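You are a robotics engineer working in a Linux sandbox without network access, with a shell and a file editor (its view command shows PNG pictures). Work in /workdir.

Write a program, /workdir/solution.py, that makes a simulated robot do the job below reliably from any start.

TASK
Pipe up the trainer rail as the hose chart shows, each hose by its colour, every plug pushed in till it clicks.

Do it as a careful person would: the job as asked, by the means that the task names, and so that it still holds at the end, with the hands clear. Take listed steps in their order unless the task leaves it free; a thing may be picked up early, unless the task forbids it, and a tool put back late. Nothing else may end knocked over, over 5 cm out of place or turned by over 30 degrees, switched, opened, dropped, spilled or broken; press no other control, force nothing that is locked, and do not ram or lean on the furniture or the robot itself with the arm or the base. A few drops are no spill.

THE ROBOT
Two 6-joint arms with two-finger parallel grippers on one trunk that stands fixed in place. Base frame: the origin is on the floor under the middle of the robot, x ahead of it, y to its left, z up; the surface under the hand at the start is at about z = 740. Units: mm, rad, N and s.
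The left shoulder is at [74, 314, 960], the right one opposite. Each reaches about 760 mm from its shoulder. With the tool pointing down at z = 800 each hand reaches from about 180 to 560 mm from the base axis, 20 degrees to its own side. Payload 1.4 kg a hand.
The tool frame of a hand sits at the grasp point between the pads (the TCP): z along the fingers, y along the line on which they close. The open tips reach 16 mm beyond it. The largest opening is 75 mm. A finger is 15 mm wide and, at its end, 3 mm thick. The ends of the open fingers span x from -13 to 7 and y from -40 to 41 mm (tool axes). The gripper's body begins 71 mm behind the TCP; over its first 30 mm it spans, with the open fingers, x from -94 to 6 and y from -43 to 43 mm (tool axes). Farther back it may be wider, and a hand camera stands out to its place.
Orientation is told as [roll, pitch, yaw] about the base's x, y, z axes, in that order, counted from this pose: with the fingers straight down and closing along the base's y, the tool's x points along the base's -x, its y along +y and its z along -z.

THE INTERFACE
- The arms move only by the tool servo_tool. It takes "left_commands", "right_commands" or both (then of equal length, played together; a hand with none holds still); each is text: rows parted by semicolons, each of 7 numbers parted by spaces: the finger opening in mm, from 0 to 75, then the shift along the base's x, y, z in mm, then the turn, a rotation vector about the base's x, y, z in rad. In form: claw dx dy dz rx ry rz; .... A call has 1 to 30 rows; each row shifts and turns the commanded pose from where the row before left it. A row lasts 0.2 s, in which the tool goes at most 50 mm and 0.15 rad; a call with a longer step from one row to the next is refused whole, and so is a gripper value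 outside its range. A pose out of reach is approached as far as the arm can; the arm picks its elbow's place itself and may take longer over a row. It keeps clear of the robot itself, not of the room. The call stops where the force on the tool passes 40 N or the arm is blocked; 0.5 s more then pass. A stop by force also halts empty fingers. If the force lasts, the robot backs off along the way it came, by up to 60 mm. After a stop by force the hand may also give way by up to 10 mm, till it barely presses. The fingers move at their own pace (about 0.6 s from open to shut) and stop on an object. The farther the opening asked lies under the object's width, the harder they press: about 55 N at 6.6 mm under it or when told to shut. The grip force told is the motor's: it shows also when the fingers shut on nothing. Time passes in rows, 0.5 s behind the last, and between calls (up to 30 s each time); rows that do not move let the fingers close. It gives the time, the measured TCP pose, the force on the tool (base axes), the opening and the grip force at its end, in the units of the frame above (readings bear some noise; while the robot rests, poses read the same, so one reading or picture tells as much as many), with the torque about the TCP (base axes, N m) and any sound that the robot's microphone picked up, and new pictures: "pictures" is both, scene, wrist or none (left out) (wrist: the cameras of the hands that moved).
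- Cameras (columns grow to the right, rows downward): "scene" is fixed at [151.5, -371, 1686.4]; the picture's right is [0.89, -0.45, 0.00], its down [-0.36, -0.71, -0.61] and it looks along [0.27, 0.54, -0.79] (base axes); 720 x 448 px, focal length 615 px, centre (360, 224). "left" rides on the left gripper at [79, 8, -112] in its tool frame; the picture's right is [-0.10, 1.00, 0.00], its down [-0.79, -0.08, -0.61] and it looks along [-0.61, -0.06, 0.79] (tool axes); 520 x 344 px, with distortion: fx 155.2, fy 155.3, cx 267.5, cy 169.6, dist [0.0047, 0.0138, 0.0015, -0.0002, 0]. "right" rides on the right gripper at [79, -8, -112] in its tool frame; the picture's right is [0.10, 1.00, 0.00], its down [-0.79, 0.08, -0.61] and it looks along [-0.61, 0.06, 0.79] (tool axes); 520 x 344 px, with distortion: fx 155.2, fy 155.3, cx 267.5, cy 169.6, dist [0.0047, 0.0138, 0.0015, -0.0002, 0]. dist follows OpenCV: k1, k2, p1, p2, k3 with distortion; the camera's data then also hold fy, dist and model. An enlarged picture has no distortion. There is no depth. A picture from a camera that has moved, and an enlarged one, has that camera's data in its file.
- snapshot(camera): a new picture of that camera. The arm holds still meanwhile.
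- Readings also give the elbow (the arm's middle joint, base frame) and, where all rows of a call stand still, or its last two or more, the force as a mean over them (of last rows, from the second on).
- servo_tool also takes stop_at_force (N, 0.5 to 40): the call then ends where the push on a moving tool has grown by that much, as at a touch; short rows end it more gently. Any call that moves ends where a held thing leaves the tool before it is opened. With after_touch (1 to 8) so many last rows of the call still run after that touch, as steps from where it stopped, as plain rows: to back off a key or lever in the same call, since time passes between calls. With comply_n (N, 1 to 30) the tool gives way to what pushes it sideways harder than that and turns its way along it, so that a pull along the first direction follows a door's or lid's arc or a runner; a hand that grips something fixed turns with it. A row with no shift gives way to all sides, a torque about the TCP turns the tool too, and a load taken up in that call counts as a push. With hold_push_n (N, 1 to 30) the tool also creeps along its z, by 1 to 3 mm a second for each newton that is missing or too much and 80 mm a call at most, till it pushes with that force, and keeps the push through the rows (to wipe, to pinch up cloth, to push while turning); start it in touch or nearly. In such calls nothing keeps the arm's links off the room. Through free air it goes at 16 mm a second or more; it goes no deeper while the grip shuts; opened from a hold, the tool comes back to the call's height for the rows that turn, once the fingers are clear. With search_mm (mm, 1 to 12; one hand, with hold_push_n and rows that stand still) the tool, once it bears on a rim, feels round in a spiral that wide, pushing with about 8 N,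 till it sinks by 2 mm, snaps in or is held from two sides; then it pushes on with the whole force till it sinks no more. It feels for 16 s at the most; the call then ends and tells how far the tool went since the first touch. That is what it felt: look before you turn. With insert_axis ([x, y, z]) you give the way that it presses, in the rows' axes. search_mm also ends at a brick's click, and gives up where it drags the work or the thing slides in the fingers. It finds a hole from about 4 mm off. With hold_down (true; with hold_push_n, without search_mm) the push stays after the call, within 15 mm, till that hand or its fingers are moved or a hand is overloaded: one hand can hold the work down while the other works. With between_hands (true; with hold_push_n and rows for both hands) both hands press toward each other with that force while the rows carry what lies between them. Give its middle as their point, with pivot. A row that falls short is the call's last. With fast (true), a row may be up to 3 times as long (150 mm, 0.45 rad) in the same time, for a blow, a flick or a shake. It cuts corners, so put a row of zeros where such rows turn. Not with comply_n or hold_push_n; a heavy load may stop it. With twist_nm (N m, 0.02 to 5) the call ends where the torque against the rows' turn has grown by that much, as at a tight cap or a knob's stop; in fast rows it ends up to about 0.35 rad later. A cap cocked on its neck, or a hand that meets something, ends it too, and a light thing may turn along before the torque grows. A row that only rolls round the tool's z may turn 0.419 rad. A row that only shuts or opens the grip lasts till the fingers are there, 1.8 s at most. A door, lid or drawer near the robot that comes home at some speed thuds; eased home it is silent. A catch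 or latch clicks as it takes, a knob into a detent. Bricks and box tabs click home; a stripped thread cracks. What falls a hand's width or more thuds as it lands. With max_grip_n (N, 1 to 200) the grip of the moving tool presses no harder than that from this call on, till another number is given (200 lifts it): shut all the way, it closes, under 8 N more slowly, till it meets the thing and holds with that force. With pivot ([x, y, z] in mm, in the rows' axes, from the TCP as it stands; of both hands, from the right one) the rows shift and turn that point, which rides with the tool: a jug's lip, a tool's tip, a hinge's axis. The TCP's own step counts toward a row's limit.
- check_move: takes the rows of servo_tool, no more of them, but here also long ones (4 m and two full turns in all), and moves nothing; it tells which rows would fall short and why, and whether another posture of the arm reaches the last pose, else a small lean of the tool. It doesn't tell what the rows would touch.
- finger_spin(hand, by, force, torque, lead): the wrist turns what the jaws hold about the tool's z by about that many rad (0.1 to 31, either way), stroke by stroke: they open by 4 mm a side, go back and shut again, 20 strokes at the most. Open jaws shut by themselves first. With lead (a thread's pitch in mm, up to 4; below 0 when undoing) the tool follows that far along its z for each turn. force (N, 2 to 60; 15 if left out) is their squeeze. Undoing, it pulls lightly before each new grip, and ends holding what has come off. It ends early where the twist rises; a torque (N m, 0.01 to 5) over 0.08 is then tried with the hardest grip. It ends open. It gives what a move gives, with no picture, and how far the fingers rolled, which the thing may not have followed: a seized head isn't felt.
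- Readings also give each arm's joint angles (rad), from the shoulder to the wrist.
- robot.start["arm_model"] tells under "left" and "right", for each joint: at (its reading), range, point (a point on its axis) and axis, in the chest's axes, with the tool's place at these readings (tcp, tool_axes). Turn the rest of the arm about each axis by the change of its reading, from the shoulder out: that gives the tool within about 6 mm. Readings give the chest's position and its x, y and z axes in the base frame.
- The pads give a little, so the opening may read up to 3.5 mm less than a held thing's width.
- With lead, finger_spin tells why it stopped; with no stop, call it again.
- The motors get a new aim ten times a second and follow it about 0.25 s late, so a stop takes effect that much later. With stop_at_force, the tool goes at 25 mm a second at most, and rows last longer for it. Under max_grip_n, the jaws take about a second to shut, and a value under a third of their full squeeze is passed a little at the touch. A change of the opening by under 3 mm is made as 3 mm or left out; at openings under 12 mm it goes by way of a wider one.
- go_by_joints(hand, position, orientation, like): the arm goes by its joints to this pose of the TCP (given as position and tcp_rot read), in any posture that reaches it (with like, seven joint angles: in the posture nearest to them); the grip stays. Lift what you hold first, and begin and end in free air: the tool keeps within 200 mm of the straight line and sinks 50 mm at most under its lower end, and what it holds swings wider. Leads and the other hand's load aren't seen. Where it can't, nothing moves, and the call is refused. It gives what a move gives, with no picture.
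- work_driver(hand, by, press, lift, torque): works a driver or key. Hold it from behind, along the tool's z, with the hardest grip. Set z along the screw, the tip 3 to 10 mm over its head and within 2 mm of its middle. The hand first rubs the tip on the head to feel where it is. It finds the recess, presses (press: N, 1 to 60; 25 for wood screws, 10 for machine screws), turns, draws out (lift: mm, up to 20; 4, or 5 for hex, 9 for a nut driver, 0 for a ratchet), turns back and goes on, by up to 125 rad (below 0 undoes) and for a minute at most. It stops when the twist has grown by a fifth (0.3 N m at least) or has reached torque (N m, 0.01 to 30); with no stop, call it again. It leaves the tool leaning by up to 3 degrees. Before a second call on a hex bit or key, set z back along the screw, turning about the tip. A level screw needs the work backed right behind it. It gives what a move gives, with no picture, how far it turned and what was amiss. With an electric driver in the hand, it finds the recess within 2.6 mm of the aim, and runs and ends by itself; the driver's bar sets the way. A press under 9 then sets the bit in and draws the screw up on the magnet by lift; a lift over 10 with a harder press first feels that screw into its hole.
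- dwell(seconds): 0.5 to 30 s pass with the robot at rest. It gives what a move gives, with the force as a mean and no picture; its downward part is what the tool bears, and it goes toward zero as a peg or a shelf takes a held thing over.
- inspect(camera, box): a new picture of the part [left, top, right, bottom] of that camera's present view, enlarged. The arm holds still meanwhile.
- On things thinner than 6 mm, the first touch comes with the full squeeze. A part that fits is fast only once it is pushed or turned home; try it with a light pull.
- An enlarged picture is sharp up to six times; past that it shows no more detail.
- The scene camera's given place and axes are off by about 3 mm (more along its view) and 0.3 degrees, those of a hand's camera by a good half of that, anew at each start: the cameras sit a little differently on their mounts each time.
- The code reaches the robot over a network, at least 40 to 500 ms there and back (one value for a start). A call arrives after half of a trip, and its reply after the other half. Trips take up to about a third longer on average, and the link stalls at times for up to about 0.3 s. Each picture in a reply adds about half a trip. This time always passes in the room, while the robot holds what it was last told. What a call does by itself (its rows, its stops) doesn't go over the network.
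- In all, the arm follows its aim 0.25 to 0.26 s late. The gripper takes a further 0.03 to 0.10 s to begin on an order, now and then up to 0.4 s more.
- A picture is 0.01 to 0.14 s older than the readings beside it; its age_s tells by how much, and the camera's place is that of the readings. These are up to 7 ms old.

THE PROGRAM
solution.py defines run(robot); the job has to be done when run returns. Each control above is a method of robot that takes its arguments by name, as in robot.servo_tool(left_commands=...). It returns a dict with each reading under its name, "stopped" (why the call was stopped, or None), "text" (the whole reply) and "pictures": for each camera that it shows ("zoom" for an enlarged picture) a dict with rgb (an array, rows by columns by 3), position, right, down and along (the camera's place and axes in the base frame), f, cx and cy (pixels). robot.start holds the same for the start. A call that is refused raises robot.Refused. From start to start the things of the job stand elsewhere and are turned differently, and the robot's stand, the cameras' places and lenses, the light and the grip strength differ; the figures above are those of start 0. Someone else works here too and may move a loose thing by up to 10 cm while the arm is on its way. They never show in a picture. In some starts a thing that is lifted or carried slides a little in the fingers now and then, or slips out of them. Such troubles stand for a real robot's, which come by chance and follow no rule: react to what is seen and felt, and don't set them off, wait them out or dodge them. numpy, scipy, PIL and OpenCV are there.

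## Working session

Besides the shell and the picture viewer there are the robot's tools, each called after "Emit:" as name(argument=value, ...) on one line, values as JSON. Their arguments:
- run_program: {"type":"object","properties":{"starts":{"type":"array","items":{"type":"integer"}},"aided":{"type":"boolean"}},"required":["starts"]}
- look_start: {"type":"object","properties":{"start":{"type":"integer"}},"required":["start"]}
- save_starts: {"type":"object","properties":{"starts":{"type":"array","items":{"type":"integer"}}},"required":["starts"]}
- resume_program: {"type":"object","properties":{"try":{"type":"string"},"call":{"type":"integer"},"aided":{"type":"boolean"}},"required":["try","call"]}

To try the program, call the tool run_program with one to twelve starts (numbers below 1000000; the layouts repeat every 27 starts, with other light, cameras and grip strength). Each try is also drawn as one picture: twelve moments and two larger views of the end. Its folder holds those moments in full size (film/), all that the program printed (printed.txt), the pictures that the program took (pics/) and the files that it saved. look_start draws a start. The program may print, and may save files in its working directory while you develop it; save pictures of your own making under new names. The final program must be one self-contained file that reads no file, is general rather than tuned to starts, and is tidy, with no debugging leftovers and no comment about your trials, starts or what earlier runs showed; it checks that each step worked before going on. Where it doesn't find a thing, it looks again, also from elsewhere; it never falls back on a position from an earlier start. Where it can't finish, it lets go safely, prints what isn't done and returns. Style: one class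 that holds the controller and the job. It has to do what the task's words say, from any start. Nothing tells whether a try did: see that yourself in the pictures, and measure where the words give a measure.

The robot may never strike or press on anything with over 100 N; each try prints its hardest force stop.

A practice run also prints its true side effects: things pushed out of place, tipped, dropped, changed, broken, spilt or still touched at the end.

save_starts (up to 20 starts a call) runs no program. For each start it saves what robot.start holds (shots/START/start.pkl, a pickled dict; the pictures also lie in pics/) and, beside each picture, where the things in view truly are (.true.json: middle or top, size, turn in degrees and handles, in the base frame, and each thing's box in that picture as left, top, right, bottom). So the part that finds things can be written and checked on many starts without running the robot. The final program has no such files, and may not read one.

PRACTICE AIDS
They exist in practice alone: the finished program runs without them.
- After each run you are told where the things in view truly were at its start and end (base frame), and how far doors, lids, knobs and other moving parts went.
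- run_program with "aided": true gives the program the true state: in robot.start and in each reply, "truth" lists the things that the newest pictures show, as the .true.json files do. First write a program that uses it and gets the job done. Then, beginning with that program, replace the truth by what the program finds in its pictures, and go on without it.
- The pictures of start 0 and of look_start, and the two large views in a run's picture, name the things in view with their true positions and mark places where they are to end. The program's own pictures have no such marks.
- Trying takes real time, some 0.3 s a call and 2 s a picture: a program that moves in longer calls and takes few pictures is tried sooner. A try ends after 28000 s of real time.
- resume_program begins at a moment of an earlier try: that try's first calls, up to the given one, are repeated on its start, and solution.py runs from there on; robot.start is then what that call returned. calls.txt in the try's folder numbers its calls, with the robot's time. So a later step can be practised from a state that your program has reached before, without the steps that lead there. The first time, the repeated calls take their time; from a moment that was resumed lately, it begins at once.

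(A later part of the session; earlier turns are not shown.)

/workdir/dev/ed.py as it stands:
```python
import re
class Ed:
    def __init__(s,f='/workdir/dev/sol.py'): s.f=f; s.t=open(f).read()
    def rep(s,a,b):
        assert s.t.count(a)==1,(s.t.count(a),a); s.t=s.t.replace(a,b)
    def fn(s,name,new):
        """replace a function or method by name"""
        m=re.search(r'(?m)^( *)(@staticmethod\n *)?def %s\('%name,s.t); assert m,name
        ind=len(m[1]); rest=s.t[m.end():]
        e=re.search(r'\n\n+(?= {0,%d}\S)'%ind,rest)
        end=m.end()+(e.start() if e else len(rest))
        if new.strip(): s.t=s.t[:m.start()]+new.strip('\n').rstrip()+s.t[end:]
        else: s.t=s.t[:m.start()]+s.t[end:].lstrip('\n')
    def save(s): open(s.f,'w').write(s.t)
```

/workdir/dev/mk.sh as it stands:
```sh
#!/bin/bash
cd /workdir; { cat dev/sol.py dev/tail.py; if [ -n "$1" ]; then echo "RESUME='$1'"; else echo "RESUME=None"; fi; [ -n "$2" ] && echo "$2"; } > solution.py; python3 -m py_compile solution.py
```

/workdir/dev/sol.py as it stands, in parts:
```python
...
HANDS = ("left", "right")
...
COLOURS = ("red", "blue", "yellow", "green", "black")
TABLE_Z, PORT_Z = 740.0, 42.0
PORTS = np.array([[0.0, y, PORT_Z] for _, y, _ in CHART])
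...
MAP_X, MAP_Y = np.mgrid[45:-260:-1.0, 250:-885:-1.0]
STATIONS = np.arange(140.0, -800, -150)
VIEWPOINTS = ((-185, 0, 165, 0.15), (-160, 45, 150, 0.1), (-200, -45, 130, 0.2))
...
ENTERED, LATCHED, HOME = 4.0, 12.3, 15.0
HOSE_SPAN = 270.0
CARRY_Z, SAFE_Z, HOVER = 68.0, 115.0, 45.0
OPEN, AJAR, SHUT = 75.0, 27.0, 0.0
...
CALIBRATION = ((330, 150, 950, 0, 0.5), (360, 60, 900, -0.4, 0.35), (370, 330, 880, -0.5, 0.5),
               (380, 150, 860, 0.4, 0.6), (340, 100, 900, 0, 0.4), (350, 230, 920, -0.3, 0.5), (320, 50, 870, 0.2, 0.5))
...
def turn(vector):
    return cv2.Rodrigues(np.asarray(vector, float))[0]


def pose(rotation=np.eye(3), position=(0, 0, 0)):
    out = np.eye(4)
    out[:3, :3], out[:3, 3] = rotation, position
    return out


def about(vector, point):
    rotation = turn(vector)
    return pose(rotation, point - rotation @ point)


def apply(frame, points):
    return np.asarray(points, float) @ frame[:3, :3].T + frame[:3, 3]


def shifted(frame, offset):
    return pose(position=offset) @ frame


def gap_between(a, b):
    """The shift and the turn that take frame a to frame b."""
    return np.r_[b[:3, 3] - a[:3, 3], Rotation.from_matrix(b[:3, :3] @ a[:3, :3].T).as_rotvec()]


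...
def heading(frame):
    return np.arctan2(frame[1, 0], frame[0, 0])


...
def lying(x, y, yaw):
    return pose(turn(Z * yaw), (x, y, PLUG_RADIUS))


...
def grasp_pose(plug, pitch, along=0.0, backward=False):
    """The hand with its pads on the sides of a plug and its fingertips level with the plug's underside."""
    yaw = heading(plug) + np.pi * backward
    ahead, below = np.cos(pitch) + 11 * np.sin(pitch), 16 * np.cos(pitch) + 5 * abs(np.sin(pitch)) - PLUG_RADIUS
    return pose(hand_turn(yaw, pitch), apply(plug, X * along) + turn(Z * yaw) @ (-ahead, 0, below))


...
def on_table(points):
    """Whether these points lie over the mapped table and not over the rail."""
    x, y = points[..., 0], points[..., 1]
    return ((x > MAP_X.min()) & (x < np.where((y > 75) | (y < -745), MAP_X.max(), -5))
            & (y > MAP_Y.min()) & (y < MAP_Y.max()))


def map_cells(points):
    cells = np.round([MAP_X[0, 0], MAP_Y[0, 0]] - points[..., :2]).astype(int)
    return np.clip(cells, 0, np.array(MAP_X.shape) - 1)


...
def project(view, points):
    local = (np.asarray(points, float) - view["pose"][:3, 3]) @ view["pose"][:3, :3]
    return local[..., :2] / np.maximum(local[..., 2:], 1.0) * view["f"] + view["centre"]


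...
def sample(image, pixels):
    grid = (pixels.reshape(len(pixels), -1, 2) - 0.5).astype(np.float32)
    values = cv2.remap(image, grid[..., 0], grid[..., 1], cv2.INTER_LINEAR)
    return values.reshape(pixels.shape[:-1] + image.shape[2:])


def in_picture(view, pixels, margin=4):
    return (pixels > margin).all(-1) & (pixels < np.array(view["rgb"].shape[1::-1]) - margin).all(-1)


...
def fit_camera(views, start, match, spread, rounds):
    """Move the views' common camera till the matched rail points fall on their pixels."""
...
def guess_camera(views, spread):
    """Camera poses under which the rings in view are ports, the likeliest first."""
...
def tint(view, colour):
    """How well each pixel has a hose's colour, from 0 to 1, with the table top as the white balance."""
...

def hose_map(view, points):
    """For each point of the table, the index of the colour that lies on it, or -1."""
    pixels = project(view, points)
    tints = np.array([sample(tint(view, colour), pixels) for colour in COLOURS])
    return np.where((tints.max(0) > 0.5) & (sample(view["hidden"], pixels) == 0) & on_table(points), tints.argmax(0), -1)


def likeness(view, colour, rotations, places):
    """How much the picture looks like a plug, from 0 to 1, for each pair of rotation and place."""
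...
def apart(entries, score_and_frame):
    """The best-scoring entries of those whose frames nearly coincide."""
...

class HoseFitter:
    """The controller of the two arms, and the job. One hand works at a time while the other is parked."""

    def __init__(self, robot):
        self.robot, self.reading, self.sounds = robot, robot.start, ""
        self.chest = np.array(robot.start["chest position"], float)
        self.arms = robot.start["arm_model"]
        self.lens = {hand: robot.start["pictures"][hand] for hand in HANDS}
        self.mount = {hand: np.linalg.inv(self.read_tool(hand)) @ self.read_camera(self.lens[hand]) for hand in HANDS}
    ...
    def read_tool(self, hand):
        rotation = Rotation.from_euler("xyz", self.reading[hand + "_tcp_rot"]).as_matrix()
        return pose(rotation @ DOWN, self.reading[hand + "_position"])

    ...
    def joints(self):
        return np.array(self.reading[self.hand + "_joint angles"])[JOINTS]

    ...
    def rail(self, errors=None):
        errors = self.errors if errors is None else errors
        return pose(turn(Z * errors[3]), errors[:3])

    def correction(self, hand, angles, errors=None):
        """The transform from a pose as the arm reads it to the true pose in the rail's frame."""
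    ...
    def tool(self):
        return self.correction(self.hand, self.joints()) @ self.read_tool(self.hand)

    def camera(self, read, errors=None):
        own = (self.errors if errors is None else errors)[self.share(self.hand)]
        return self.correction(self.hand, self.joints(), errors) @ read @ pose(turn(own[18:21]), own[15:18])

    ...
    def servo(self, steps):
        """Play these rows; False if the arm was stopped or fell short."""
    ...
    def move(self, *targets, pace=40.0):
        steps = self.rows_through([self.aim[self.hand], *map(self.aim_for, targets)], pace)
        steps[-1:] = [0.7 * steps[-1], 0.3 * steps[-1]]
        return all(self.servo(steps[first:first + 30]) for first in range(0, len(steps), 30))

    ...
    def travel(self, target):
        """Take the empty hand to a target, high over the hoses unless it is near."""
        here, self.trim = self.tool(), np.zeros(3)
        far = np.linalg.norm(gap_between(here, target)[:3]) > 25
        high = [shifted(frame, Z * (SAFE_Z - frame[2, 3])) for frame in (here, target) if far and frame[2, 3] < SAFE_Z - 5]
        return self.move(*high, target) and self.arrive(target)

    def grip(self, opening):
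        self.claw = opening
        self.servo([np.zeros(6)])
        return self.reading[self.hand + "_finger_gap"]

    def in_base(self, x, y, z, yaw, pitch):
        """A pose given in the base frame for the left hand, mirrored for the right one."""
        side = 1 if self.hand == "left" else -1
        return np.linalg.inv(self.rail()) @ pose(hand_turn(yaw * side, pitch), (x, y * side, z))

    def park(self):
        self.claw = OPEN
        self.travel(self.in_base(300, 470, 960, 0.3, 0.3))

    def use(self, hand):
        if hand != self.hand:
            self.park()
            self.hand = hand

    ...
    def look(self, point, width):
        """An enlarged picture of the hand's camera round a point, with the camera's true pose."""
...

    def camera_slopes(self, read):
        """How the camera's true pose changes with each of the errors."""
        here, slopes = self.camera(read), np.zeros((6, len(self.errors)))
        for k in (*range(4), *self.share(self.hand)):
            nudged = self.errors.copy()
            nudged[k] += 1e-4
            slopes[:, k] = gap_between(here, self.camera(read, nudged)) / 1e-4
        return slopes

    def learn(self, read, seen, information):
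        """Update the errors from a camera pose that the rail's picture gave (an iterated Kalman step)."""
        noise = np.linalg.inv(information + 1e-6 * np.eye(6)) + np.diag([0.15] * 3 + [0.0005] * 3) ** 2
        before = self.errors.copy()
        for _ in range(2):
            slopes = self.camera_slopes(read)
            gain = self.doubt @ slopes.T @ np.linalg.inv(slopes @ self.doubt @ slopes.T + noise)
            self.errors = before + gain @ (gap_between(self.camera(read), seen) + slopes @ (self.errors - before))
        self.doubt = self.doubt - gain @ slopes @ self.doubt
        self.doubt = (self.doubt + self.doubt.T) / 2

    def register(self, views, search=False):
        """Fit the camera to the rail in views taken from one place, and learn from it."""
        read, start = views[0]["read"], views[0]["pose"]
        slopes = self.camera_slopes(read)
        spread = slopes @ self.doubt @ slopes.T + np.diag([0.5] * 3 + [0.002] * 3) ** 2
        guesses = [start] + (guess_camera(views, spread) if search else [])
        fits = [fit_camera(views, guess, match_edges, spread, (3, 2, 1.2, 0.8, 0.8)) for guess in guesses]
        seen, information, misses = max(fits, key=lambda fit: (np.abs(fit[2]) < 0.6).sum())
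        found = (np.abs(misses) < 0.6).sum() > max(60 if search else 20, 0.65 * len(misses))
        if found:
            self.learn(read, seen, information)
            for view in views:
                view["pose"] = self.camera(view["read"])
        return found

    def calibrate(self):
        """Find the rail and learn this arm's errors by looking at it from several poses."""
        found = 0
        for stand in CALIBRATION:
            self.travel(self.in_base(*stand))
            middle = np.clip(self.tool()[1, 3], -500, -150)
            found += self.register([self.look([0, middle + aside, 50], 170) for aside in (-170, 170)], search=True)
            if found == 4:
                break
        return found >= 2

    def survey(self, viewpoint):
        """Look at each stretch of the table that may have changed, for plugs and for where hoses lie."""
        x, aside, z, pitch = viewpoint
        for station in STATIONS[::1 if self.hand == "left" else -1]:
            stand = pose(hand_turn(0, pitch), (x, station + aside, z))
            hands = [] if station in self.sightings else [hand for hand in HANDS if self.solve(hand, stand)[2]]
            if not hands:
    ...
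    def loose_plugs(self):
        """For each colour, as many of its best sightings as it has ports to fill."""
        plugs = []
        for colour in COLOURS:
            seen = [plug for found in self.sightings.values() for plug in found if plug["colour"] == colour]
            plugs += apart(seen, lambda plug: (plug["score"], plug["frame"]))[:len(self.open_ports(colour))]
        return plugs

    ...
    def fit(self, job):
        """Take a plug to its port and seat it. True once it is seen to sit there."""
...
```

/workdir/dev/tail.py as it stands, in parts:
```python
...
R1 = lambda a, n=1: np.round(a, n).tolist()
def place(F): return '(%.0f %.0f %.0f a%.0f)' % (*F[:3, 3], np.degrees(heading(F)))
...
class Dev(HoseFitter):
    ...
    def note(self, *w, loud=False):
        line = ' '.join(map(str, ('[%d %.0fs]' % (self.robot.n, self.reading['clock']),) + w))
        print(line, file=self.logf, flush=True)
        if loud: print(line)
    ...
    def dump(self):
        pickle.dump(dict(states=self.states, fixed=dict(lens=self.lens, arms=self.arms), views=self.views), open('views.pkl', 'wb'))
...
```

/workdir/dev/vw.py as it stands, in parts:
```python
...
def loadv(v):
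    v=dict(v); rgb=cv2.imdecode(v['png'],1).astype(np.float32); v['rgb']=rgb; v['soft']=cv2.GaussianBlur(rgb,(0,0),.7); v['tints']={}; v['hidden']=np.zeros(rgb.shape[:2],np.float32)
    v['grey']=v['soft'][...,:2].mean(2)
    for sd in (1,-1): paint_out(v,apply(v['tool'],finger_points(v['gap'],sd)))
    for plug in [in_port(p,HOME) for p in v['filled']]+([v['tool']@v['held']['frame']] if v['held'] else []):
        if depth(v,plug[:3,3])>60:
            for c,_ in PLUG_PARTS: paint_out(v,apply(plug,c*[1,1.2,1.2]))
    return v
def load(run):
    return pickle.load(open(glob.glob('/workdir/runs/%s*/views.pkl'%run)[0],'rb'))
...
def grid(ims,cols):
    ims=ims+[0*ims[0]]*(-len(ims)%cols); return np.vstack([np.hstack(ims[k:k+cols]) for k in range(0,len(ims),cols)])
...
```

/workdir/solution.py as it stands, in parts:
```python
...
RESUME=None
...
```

View /workdir/dev/m.png

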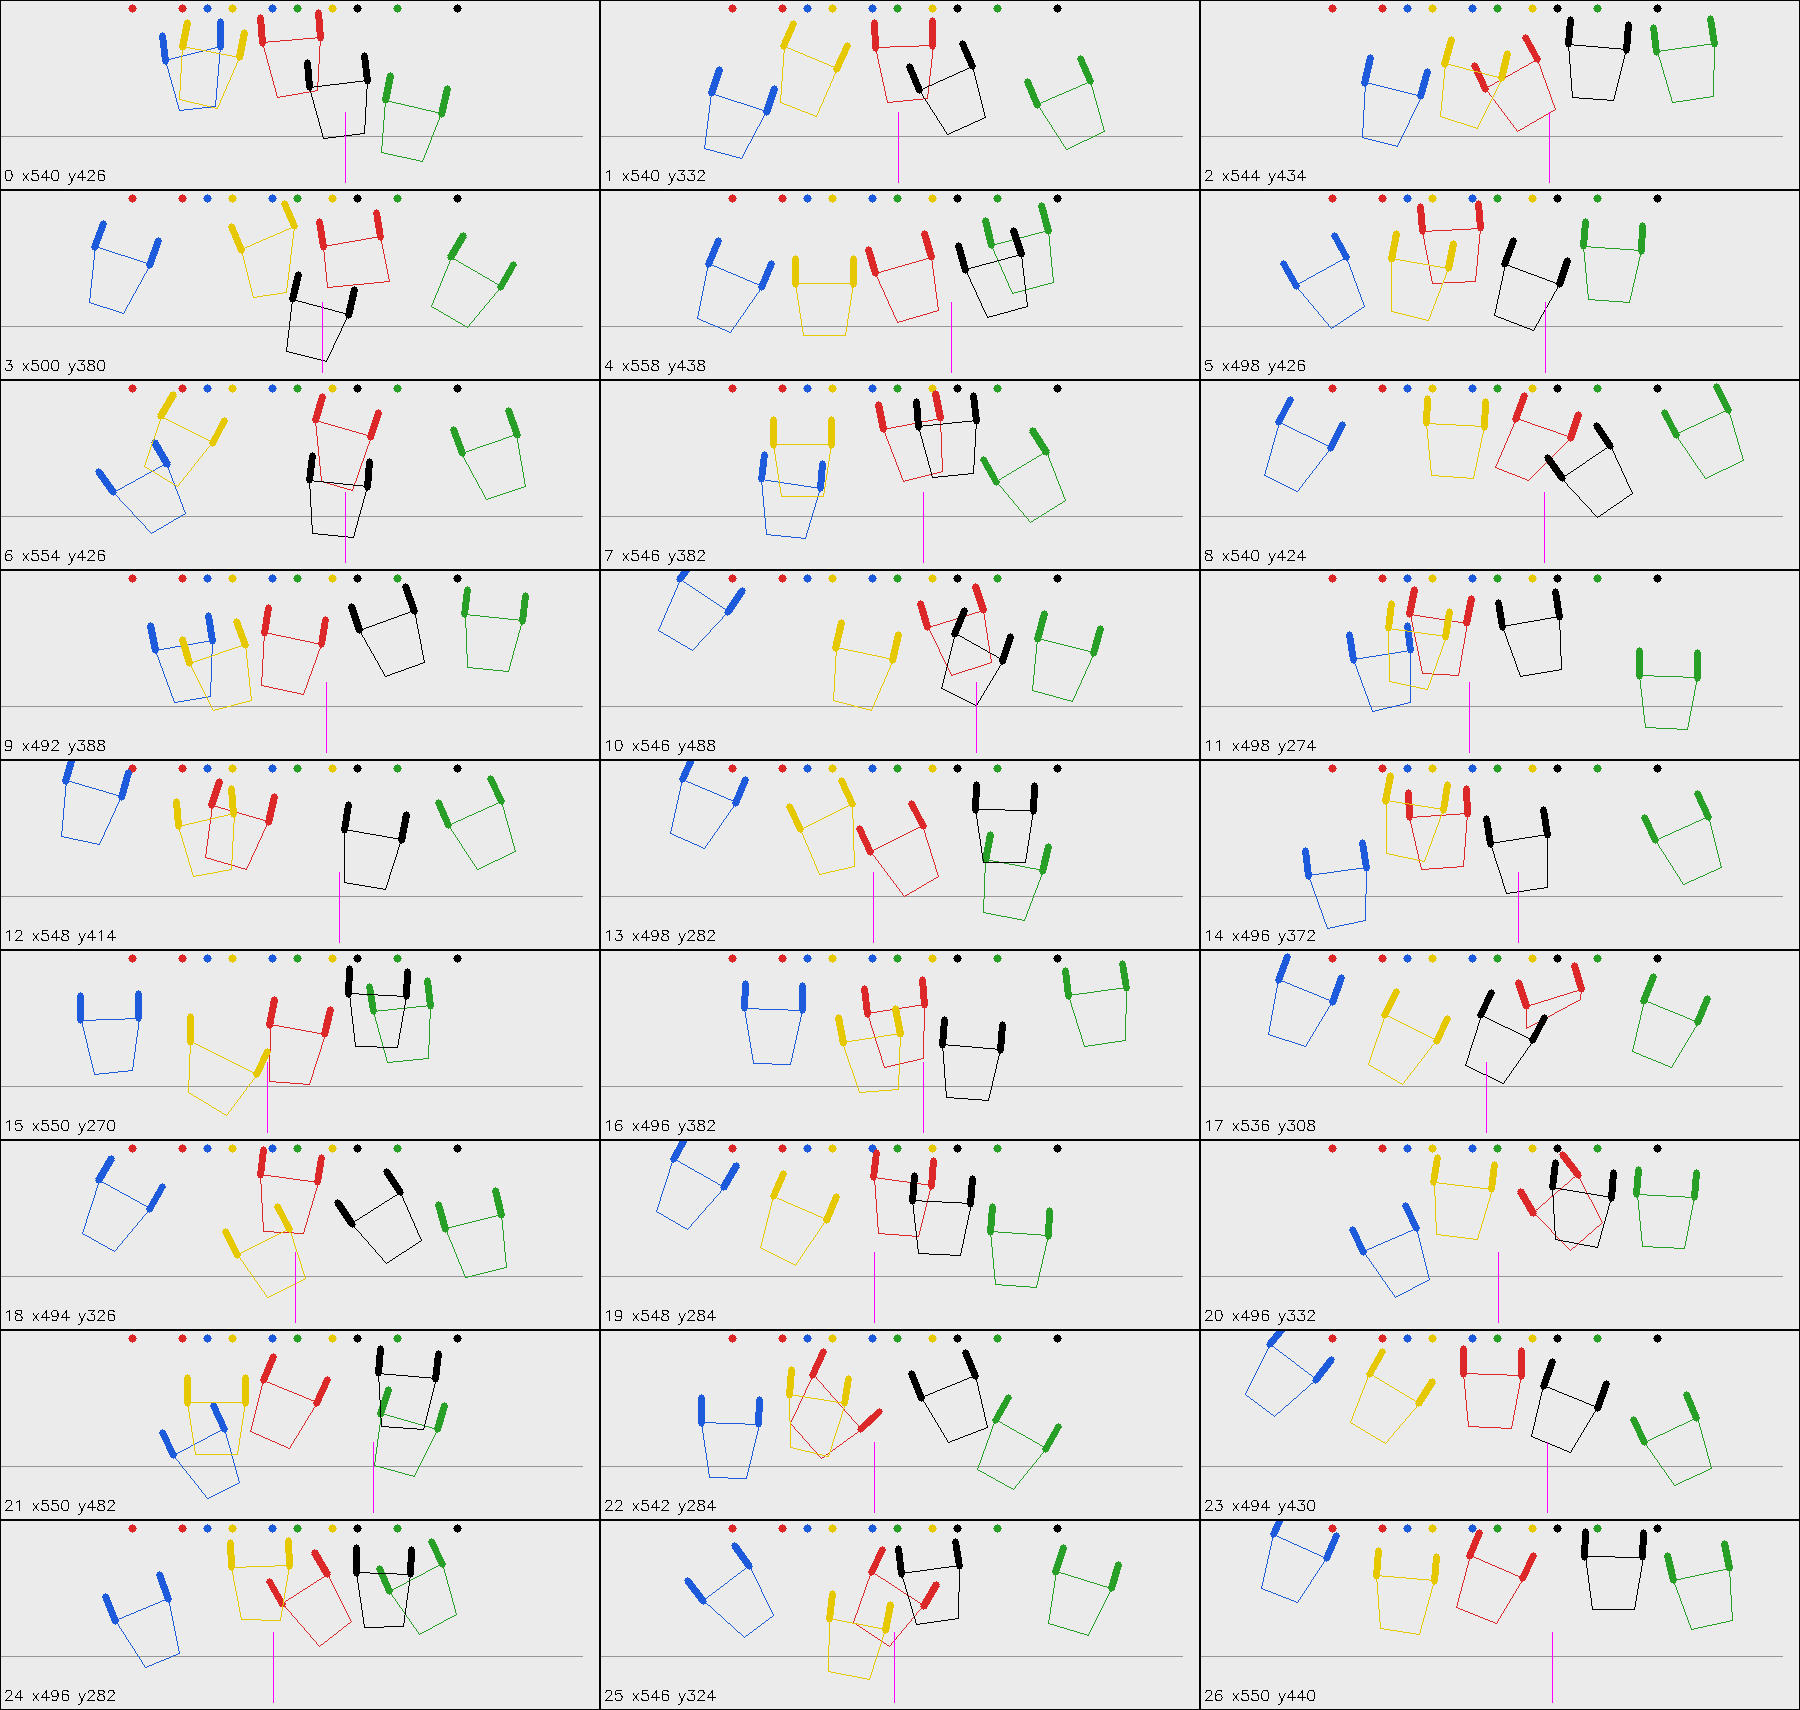

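View /workdir/runs/025_start0/film.png

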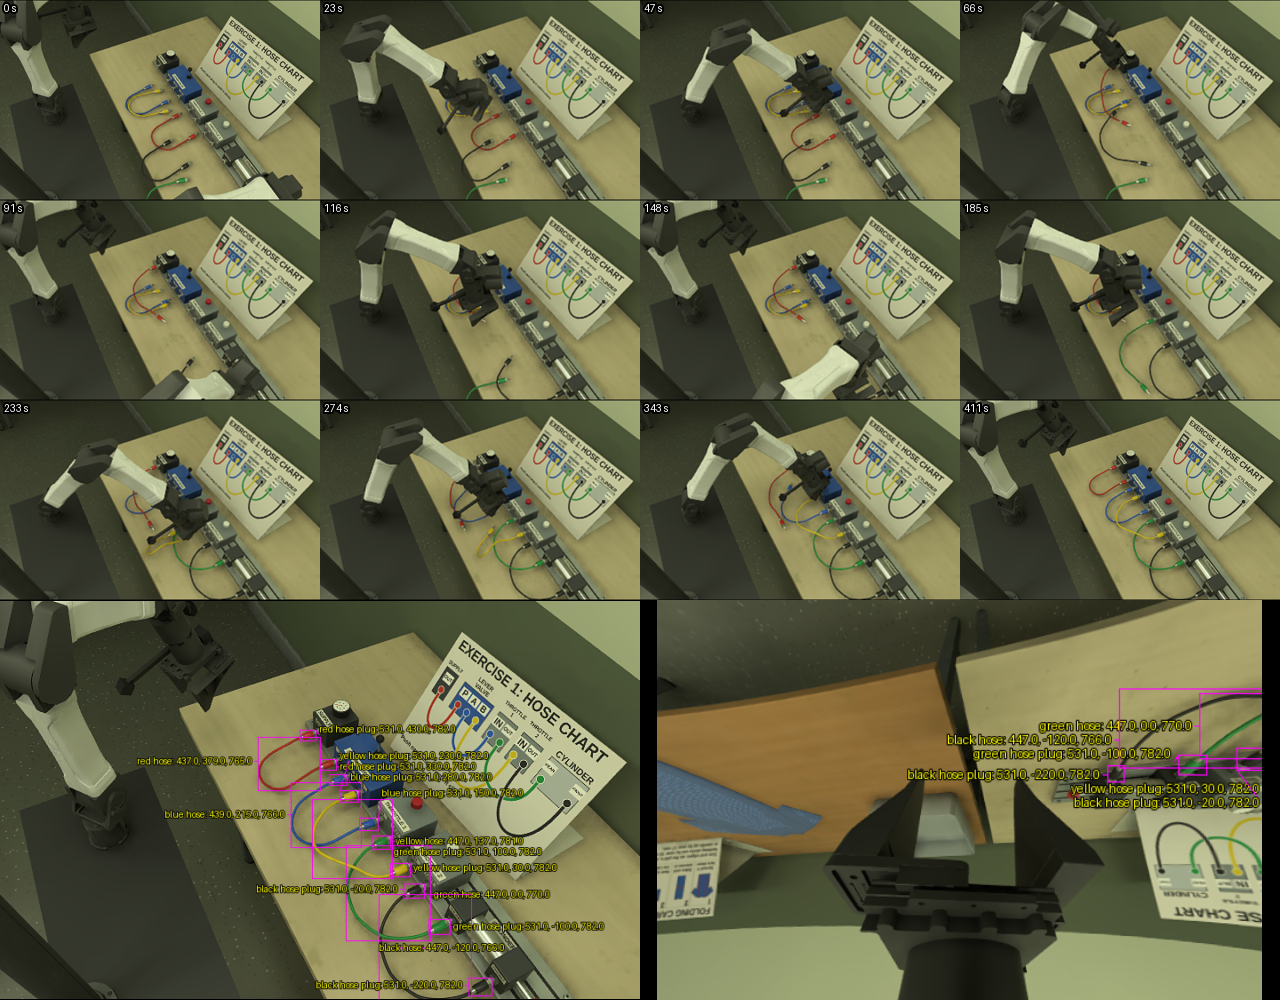

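```bash
cd /workdir/dev; cp sol.py sol_v1.py; cat > e2.py <<'EOF'
from ed import Ed
e=Ed()
# calibration
e.fn('camera_slopes','''
    def slopes(self, frame_for):
        """How a frame that depends on the errors changes with each of them."""
        here, slopes = frame_for(self.errors), np.zeros((6, len(self.errors)))
        for k in (*range(4), *self.share(self.hand)):
            nudged = self.errors.copy()
            nudged[k] += 1e-4
            slopes[:, k] = gap_between(here, frame_for(nudged)) / 1e-4
        return slopes

    def trust_fingertips(self):
        """The arm's errors may turn the hand by degrees, but they shift its fingertips by millimetres only."""
        read = self.read_tool(self.hand)
        slopes = self.slopes(lambda errors: self.rail(errors) @ self.correction(self.hand, self.joints(), errors) @ read)[:3]
        gain = self.doubt @ slopes.T @ np.linalg.inv(slopes @ self.doubt @ slopes.T + 25 * np.eye(3))
        self.doubt = self.doubt - gain @ slopes @ self.doubt
''')
e.t=e.t.replace("self.camera_slopes(read)","self.slopes(lambda errors: self.camera(read, errors))")
e.fn('register','''
    def register(self, views, search=False):
        """Fit the camera to the rail in views taken from one place, and learn from it."""
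        read, start = views[0]["read"], views[0]["pose"]
        slopes = self.slopes(lambda errors: self.camera(read, errors))
        spread = slopes @ self.doubt @ slopes.T + np.diag([0.5] * 3 + [0.002] * 3) ** 2

        def best_fit(guesses):
            fits = [fit_camera(views, guess, match_edges, spread, (3, 2, 1.2, 0.8, 0.8)) for guess in guesses]
            return max(fits, key=lambda fit: (np.abs(fit[2]) < 0.6).sum())

        seen, information, misses = best_fit([start] + (guess_camera(views, spread) if search else []))
        if search:
            # The row of ports alone looks the same from all round it.
            seen, information, misses = best_fit([about(Y * 0.04 * k, PORTS[0]) @ seen for k in (0, -1, 1, -2, 2, -3, 3)])
        least, share = (100, 0.9) if search else (20, 0.7)
        found = (np.abs(misses) < 0.6).sum() > max(least, share * len(misses))
        if found:
            self.learn(read, seen, information)
            for view in views:
                view["pose"] = self.camera(view["read"])
        return found
''')
e.fn('calibrate','''
    def calibrate(self):
        """Find the rail and learn this arm's errors by looking at it from several poses; start over if they disagree."""
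        self.travel(self.in_base(*CALIBRATION[0]))
        self.trust_fingertips()
        before = self.errors, self.doubt
        for stands in (CALIBRATION, CALIBRATION[::-1]):
            self.errors, self.doubt = before[0].copy(), before[1].copy()
            found = 0
            for stand in stands:
                self.travel(self.in_base(*stand))
                middle = np.clip(self.tool()[1, 3], -500, -150)
                found += self.register([self.look([0, middle + aside, 50], 170) for aside in (-170, 170)], search=True)
                if found == 4:
                    return True
        return found >= 2
''')
e.rep('''class HoseFitter:''','''# ---------------------------------------------------------------- hoses on the map

def trace(litter, colour, starts, length):
    """Follow a hose over the map from the best of these starts; rows of x, y and the way onward, every STEP mm."""
    match = np.where(litter == COLOURS.index(colour), 1, np.where(litter == BARE, 0, 0.45))
    match = cv2.GaussianBlur(match.astype(np.float32), (0, 0), 1.5)
    bends = np.array([-0.24, -0.14, -0.06, 0, 0.06, 0.14, 0.24])
    paths, scores = np.array(starts, float)[:, None], np.zeros(len(starts))
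    for _ in range(int(length / STEP)):
        ways = (paths[:, -1, 2, None] + bends).ravel()
        places = np.repeat(paths[:, -1, :2], len(bends), 0) + STEP * np.c_[np.cos(ways), np.sin(ways)]
        totals = (scores[:, None] - 5 * bends ** 2).ravel() + match[tuple(map_cells(places).T)]
        order = np.argsort(-totals)
        distinct = np.unique(np.round(np.c_[places / 2.5, ways / 0.12])[order], axis=0, return_index=True)[1]
        kept = order[np.sort(distinct)[:400]]
        paths, scores = np.concatenate([paths[kept // len(bends)], np.c_[places, ways][kept, None]], 1), totals[kept]
    return paths[0]


class HoseFitter:''')
e.rep("HOSE_SPAN = 270.0","HOSE_SPAN, HOSE_LENGTH, STEP = 270.0, 340.0, 5.0\nBARE, UNSEEN = -1, -2")
e.fn('hose_map','''
def hose_map(view, points):
    """For each point of the table, the index of the colour that lies on it, or BARE or UNSEEN."""
    pixels = project(view, points)
    tints = np.array([sample(tint(view, colour), pixels) for colour in COLOURS])
    seen = (sample(view["hidden"], pixels) == 0) & in_picture(view, pixels) & on_table(points)
    return np.where(seen, np.where(tints.max(0) > 0.5, tints.argmax(0), BARE), UNSEEN)
''')
e.save()
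EOF
python3 e2.py; cat > an4.py <<'EOF'
from vw import *
import time
def litter_of(D,call):
    V={}
    for v in D['views']:
        if v['tag']=='survey' and v['call']<=call: V[np.abs(STATIONS-v['pose'][1,3]).argmin()]=v
    L=np.full(MAP_X.shape,UNSEEN); k=np.abs(MAP_Y[0,:,None]-STATIONS).argmin(1)
    for i,v in V.items():
        if (k==i).any(): L[:,k==i]=hose_map(loadv(v),np.stack([MAP_X,MAP_Y,0*MAP_X+4],-1)[:,k==i])
    return L
PAL=np.array([(220,40,40),(30,90,220),(230,200,0),(40,160,40),(0,0,0),(170,170,170),(255,255,255)],np.uint8)
if __name__=='__main__':
  ims=[]
  for run,k in [a.split(':') for a in sys.argv[1:]]:
    D=load(run); st=D['states'][int(k)+1]; L=litter_of(D,st['calls']); im=PAL[L]
    for c in COLOURS:
        P=apart([p for f in st['sightings'].values() for p in f if p['colour']==c],lambda p:(p['score'],p['frame']))
        if not P: continue
        F=P[0]['frame']; t=time.time(); T=trace(L,c,[(*apply(F,-20*X)[:2],heading(F)+np.pi)],340)
        if len(P)>1: print(c,np.round(np.linalg.norm(T[-1,:2]-apply(P[1]['frame'],-20*X)[:2])),np.linalg.norm(T[:,:2]-apply(P[1]['frame'],-20*X)[:2],axis=1).argmin()*5,'%.2f'%(time.time()-t),end=' | ')
        for r,q in map_cells(T): cv2.circle(im,(int(q),int(r)),1,(255,0,255),-1)
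    print(); ims.append(cv2.resize(im,None,fx=.7,fy=.7,interpolation=cv2.INTER_AREA))
  cv2.imwrite('m.png',grid(ims,2)[...,::-1])
EOF
python3 an4.py 025_start1:0 025_start1:8 025_start0:0 025_start3:0 025_start4:0 025_start5:0 022_start11:0 022_start17:0
```

```text
red 30.0 310 0.11 | blue 388.0 0 0.11 | yellow 28.0 310 0.11 | green 328.0 0 0.11 | black 27.0 315 0.11 | 
blue 387.0 0 0.11 | black 30.0 310 0.10 | 
red 28.0 310 0.11 | blue 29.0 310 0.11 | yellow 32.0 305 0.11 | green 336.0 15 0.11 | black 362.0 0 0.11 | 
red 30.0 310 0.10 | blue 32.0 310 0.10 | yellow 31.0 310 0.11 | green 31.0 310 0.10 | black 218.0 130 0.11 | 
red 29.0 310 0.10 | blue 27.0 315 0.10 | yellow 345.0 0 0.11 | green 29.0 310 0.10 | black 33.0 305 0.10 | 
red 29.0 310 0.10 | blue 31.0 310 0.10 | yellow 29.0 310 0.10 | green 30.0 310 0.10 | black 130.0 245 0.10 | 
red 37.0 305 0.11 | blue 32.0 310 0.11 | yellow 28.0 310 0.10 | green 360.0 5 0.11 | black 29.0 310 0.11 | 
red 195.0 145 0.11 | blue 30.0 310 0.11 | yellow 30.0 310 0.10 | green 31.0 310 0.10 | black 120.0 260 0.11 | 
```

View /workdir/dev/m.png

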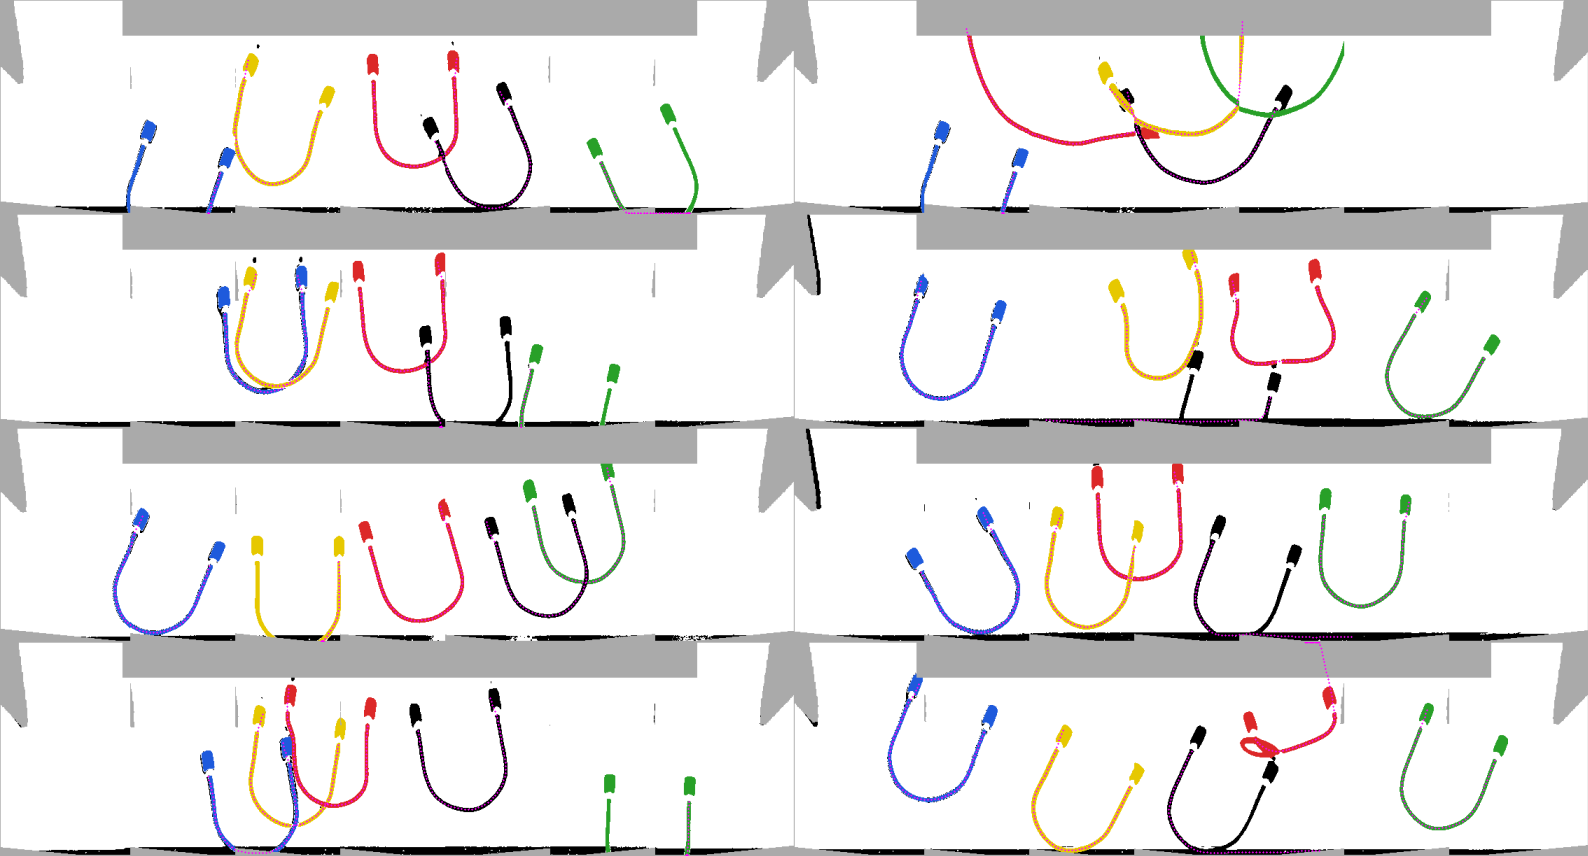

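```bash
cd /workdir/dev; cat > e3.py <<'EOF'
from ed import Ed
e=Ed()
e.rep("HOSE_SPAN, HOSE_LENGTH, STEP = 270.0, 340.0, 5.0","HOSE_SPAN, HOSE_LENGTH, STEP = 270.0, 312.0, 5.0")
e.rep("    seen = (sample(view[\"hidden\"], pixels) == 0) & in_picture(view, pixels) & on_table(points)\n",
      "    seen = (sample(view[\"hidden\"], pixels) == 0) & in_picture(view, pixels) & on_table(points) & (points[..., 0] > TABLE_EDGE)\n")
e.rep("TABLE_Z, PORT_Z = 740.0, 42.0","TABLE_Z, TABLE_EDGE, PORT_Z = 740.0, -243.0, 42.0")
e.rep('''def trace(litter''','''def find_hose(view, colour, frame):
    """The frame of the short, free stretch of hose that lies nearest to this one in the view; None if there is none."""
    on, beside = (np.array([(x, y, -4) for x in range(-9, 10, 3) for y in ys], float) for ys in ((-1.5, 0, 1.5), (-7, 7)))
    found = []
    for aside, yaw in itertools.product(np.arange(-16, 16.1, 0.5), np.arange(-0.42, 0.43, 0.07)):
        trial = frame @ pose(turn(Z * yaw), Y * aside)
        hose, bare = (sample(tint(view, colour), project(view, apply(trial, spots))).mean() for spots in (on, beside))
        found.append((hose * (1 - bare) - 0.008 * abs(aside), trial))
    score, best = max(found, key=lambda entry: entry[0])
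    return best if score > 0.4 else None


def trace(litter''')
e.save()
EOF
python3 e3.py; cat > exp11.py <<'EOF'
def run(robot):
    s=Dev(robot,RESUME); shots=[]
    def snap():
        shots.append(cv2.resize(np.asarray(s.robot.snapshot(camera='scene')['pictures']['scene']['rgb'],np.uint8)[:,:560],(400,320)))
    try:
        if not RESUME:
            s.park()
            for h in HANDS[::-1]: s.use(h); s.calibrate()
        for colour,arc,hand,P,H,Xt,dY,depth_,snaps in CASES:
            s.sightings.clear(); s.survey(VIEWPOINTS[0]); s.save()
            plugs=[p for p in s.loose_plugs() if p['colour']==colour]
            s.note(colour,'before',[place(p['frame']) for p in plugs],loud=True)
            if arc is None: break
            F=plugs[0]['frame']; T=trace(s.litter,colour,[(*apply(F,-20*X)[:2],heading(F)+np.pi)],200)
            x,y,a=T[int(arc/5)]; side=1 if hand=='left' else -1
            if np.sin(a)*side<0: a+=np.pi
            frame=lying(x,y,a); s.use(hand); s.claw=AJAR
            s.travel(shifted(grasp_pose(frame,P),Z*HOVER))
            s.register([s.look((0,y,40),300)]); f2=find_hose(s.look(frame[:3,3],130),colour,frame)
            g=shifted(grasp_pose(f2,P),-2.5*Z); s.move(shifted(g,22*Z),g,pace=14); gap=s.grip(SHUT)
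            s.note(place(frame),place(f2),s.reg,'gap',gap,loud=True)
            at=lambda x,y,z: shifted(grasp_pose(lying(x,y,side*np.pi/2),P),Z*z)
            ok=s.move(shifted(g,Z*40),at(x+90,y,H*.7),at(x+100,y,H),pace=25)
            if snaps: snap()
            ok&=s.move(at(Xt,y+dY,H),pace=25); s.servo([np.zeros(6)]*3)
            if snaps: snap()
            th=np.linspace(0,np.pi/2,7)
            ok&=s.move(*[at(Xt-depth_*np.sin(t),y+dY,8+(H-38)*np.cos(t)) for t in th[:4]],pace=15)
            if snaps: snap()
            ok&=s.move(*[at(Xt-depth_*np.sin(t),y+dY,8+(H-38)*np.cos(t)) for t in th[4:]],pace=15)
            if snaps: snap()
            s.note('flight',ok,'gap',s.reading[hand+'_finger_gap'],'to',R1(y+dY),s.sounds,loud=True)
            s.grip(AJAR); s.move(shifted(s.tool(),60*Z),pace=20)
    except Exception: print(traceback.format_exc()[-1500:])
    finally:
        s.dump()
        if shots:
            shots+=[0*shots[0]]*(-len(shots)%4); cv2.imwrite('shots.png',np.vstack([np.hstack(shots[k:k+4]) for k in range(0,len(shots),4)])[...,::-1])
EOF
./mk.sh "" "CASES=[('blue',156,'left',.2,250,-65,-70,185,1),('red',156,'left',.2,250,-65,490,185,1),('green',156,'right',.2,250,-65,390,185,1),('red',None,0,0,0,0,0,0,0)]
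$(cat exp11.py)"
```

```text
(no output)
```

Emit:
run_program(starts=[26])

```text
start 26: the program ran to its end; ended at 210 s after 141 calls; force stops 0; side effects: none; picture: runs/026_start26/film.png
truly, at the start (base frame, mm): red hose middle [415.0, 139.0, 744.0]; red hose plug middle [526.0, 156.0, 748.0], turned -113.0 degrees; red hose plug middle [481.0, 49.0, 748.0], turned -113.0 degrees; blue hose middle [458.0, 534.0, 744.0]; blue hose plug middle [569.0, 548.0, 748.0], turned -114.0 degrees; blue hose plug middle [521.0, 442.0, 748.0], turned -114.0 degrees; yellow hose middle [388.0, 300.0, 744.0]; yellow hose plug middle [488.0, 350.0, 748.0], turned -95.0 degrees; yellow hose plug middle [477.0, 234.0, 748.0], turned -95.0 degrees; green hose middle [398.0, -312.0, 744.0]; green hose plug middle [479.0, -236.0, 748.0], turned -78.0 degrees; green hose plug middle [503.0, -349.0, 748.0], turned -78.0 degrees; black hose middle [430.0, -122.0, 744.0]; black hose plug middle [526.0, -65.0, 748.0], turned -91.0 degrees; black hose plug middle [525.0, -181.0, 748.0], turned -91.0 degrees
truly, at the end (base frame, mm): red hose middle [335.0, 614.0, 745.0]; red hose plug middle [423.0, 600.0, 748.0], turned -139.0 degrees; red hose plug middle [397.0, 512.0, 748.0], turned -129.0 degrees; blue hose middle [338.0, 487.0, 744.0]; blue hose plug middle [430.0, 545.0, 748.0], turned -87.0 degrees; blue hose plug middle [435.0, 455.0, 748.0], turned -73.0 degrees; yellow hose middle [388.0, 300.0, 744.0]; yellow hose plug middle [488.0, 350.0, 748.0], turned -95.0 degrees; yellow hose plug middle [477.0, 234.0, 748.0], turned -95.0 degrees; green hose middle [507.0, -111.0, 771.0]; green hose plug middle [411.0, -59.0, 749.0],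 turned -86.0 degrees; green hose plug middle [422.0, -163.0, 748.0], turned -99.0 degrees; black hose middle [430.0, -122.0, 744.0]; black hose plug middle [526.0, -65.0, 748.0], turned -91.0 degrees; black hose plug middle [525.0, -181.0, 748.0], turned -91.0 degrees
[44 58s] blue before ['(-26 15 8 a-25)', '(21 122 8 a-25)']
[50 67s] (-134 126 8 a71) (-133 126 8 a67) reg FAIL 4/4 d0.0 gap 4.3
[59 80s] flight False gap 4.3 to 56.0 
[77 108s] red before ['(-67 -379 8 a-23)', '(-20 -272 6 a-23)']
[83 118s] (-173 -270 8 a71) (-173 -270 8 a67) reg 215/216 d1.2 gap 4.5
[92 135s] flight False gap 4.5 to 219.9 
[109 162s] green before ['(-67 -667 6 a14)', '(-44 -781 7 a13)']
[114 170s] (-196 -753 8 a-87) (-196 -753 8 a-83) reg FAIL 0/0 d0.0 gap 4.3
[123 182s] flight False gap 4.3 to -362.8 
[141 210s] red before ['(-149 87 7 a-41)', '(-123 175 7 a-49)']
```

```bash
cd /workdir; grep servo runs/026_start26/log.txt | cut -c1-330; grep -E "reg|state" runs/026_start26/log.txt | head -12 | cut -c1-60 | paste - - - -
```

```text
[51 70s]   servo survey lag [0.0, 0.0, 0.0] F [1.4, 1.8, 1.1] ['left hand out of reach, approached as far as the arm can: row 8 (row 8: joint 4 at its end (1 is at the shoulder); short by 4.0 mm and 0.0 rad)']
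[53 71s]   servo survey lag [0.0, 0.0, 0.0] F [1.6, 0.1, -0.2] ['left hand out of reach, approached as far as the arm can: row 2 (row 2: joint 4 at its end (1 is at the shoulder); short by 25.0 mm and 0.017 rad)']
[56 75s]   servo survey lag [0.0, 0.0, 0.0] F [2.4, 1.1, -0.3] ['left hand out of reach, approached as far as the arm can: row 3 (row 3: joint 4 at its end (1 is at the shoulder); short by 8.0 mm and 0.017 rad)']
[84 122s]   servo survey lag [0.0, 0.0, 0.0] F [-4.0, 1.4, -2.3] ['left hand out of reach, approached as far as the arm can: row 11 (row 11: joint 4 at its end (1 is at the shoulder); short by 12.0 mm and 0.017 rad)']
[86 125s]   servo survey lag [0.0, 0.0, 0.0] F [-0.5, -0.8, -0.8] ['left hand out of reach, approached as far as the arm can: row 12 (row 12: joint 4 at its end (1 is at the shoulder); short by 25.0 mm and 0.017 rad)']
[89 128s]   servo survey lag [0.0, 0.0, 0.0] F [1.4, -0.3, 0.2] ['left hand out of reach, approached as far as the arm can: row 2 (row 2: joint 4 at its end (1 is at the shoulder); short by 8.0 mm and 0.0 rad)']
[117 176s]   servo survey lag [0.0, 0.0, 0.0] F [-2.2, -0.3, -1.4] ['right hand out of reach, approached as far as the arm can: row 5 (row 5: joint 4 at its end (1 is at the shoulder); short by 13.0 mm and 0.0 rad)']
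[120 179s]   servo survey lag [0.0, 0.0, 0.0] F [-0.6, -0.7, -1.9] ['right hand out of reach, approached as far as the arm can: row 3 (row 3: joint 4 at its end (1 is at the shoulder); short by 16.0 mm and 0.017 rad)']
[122 182s]   servo survey lag [0.0, 0.0, 0.0] F [2.8, 0.5, -0.1] ['right hand out of reach, approached as far as the arm can: row 7 (row 7: joint 6 at its end (1 is at the shoulder); short by 14.0 mm and 0.0 rad)']
[125 185s]   servo survey lag [0.0, 0.0, 0.0] F [-0.3, -0.2, 0.4] ['right hand out of reach, approached as far as the arm can: row 3 (row 3: joint 4, 6 at its end (1 is at the shoulder); short by 16.0 mm and 0.0 rad)']
[6 6s] right reg 340/358 d68.7	[9 9s] right reg 165/197 d4.9	[12 12s] right reg 114/122 d3.8	[15 16s] right reg 91/159 d1.4
[20 24s] left reg 599/601 d20.1	[23 27s] left reg 176/234 d4.2	[26 31s] left reg 201/240 d3.7	[29 34s] left reg 153/240 d0.7
[29 34s] --- state 0	[50 67s] (-134 126 8 a71) (-133 126 8 a67) reg FAIL 4/4 d0.0	[61 84s] --- state 2	[83 118s] (-173 -270 8 a71) (-173 -270 8 a67) reg 215/216 d1
```

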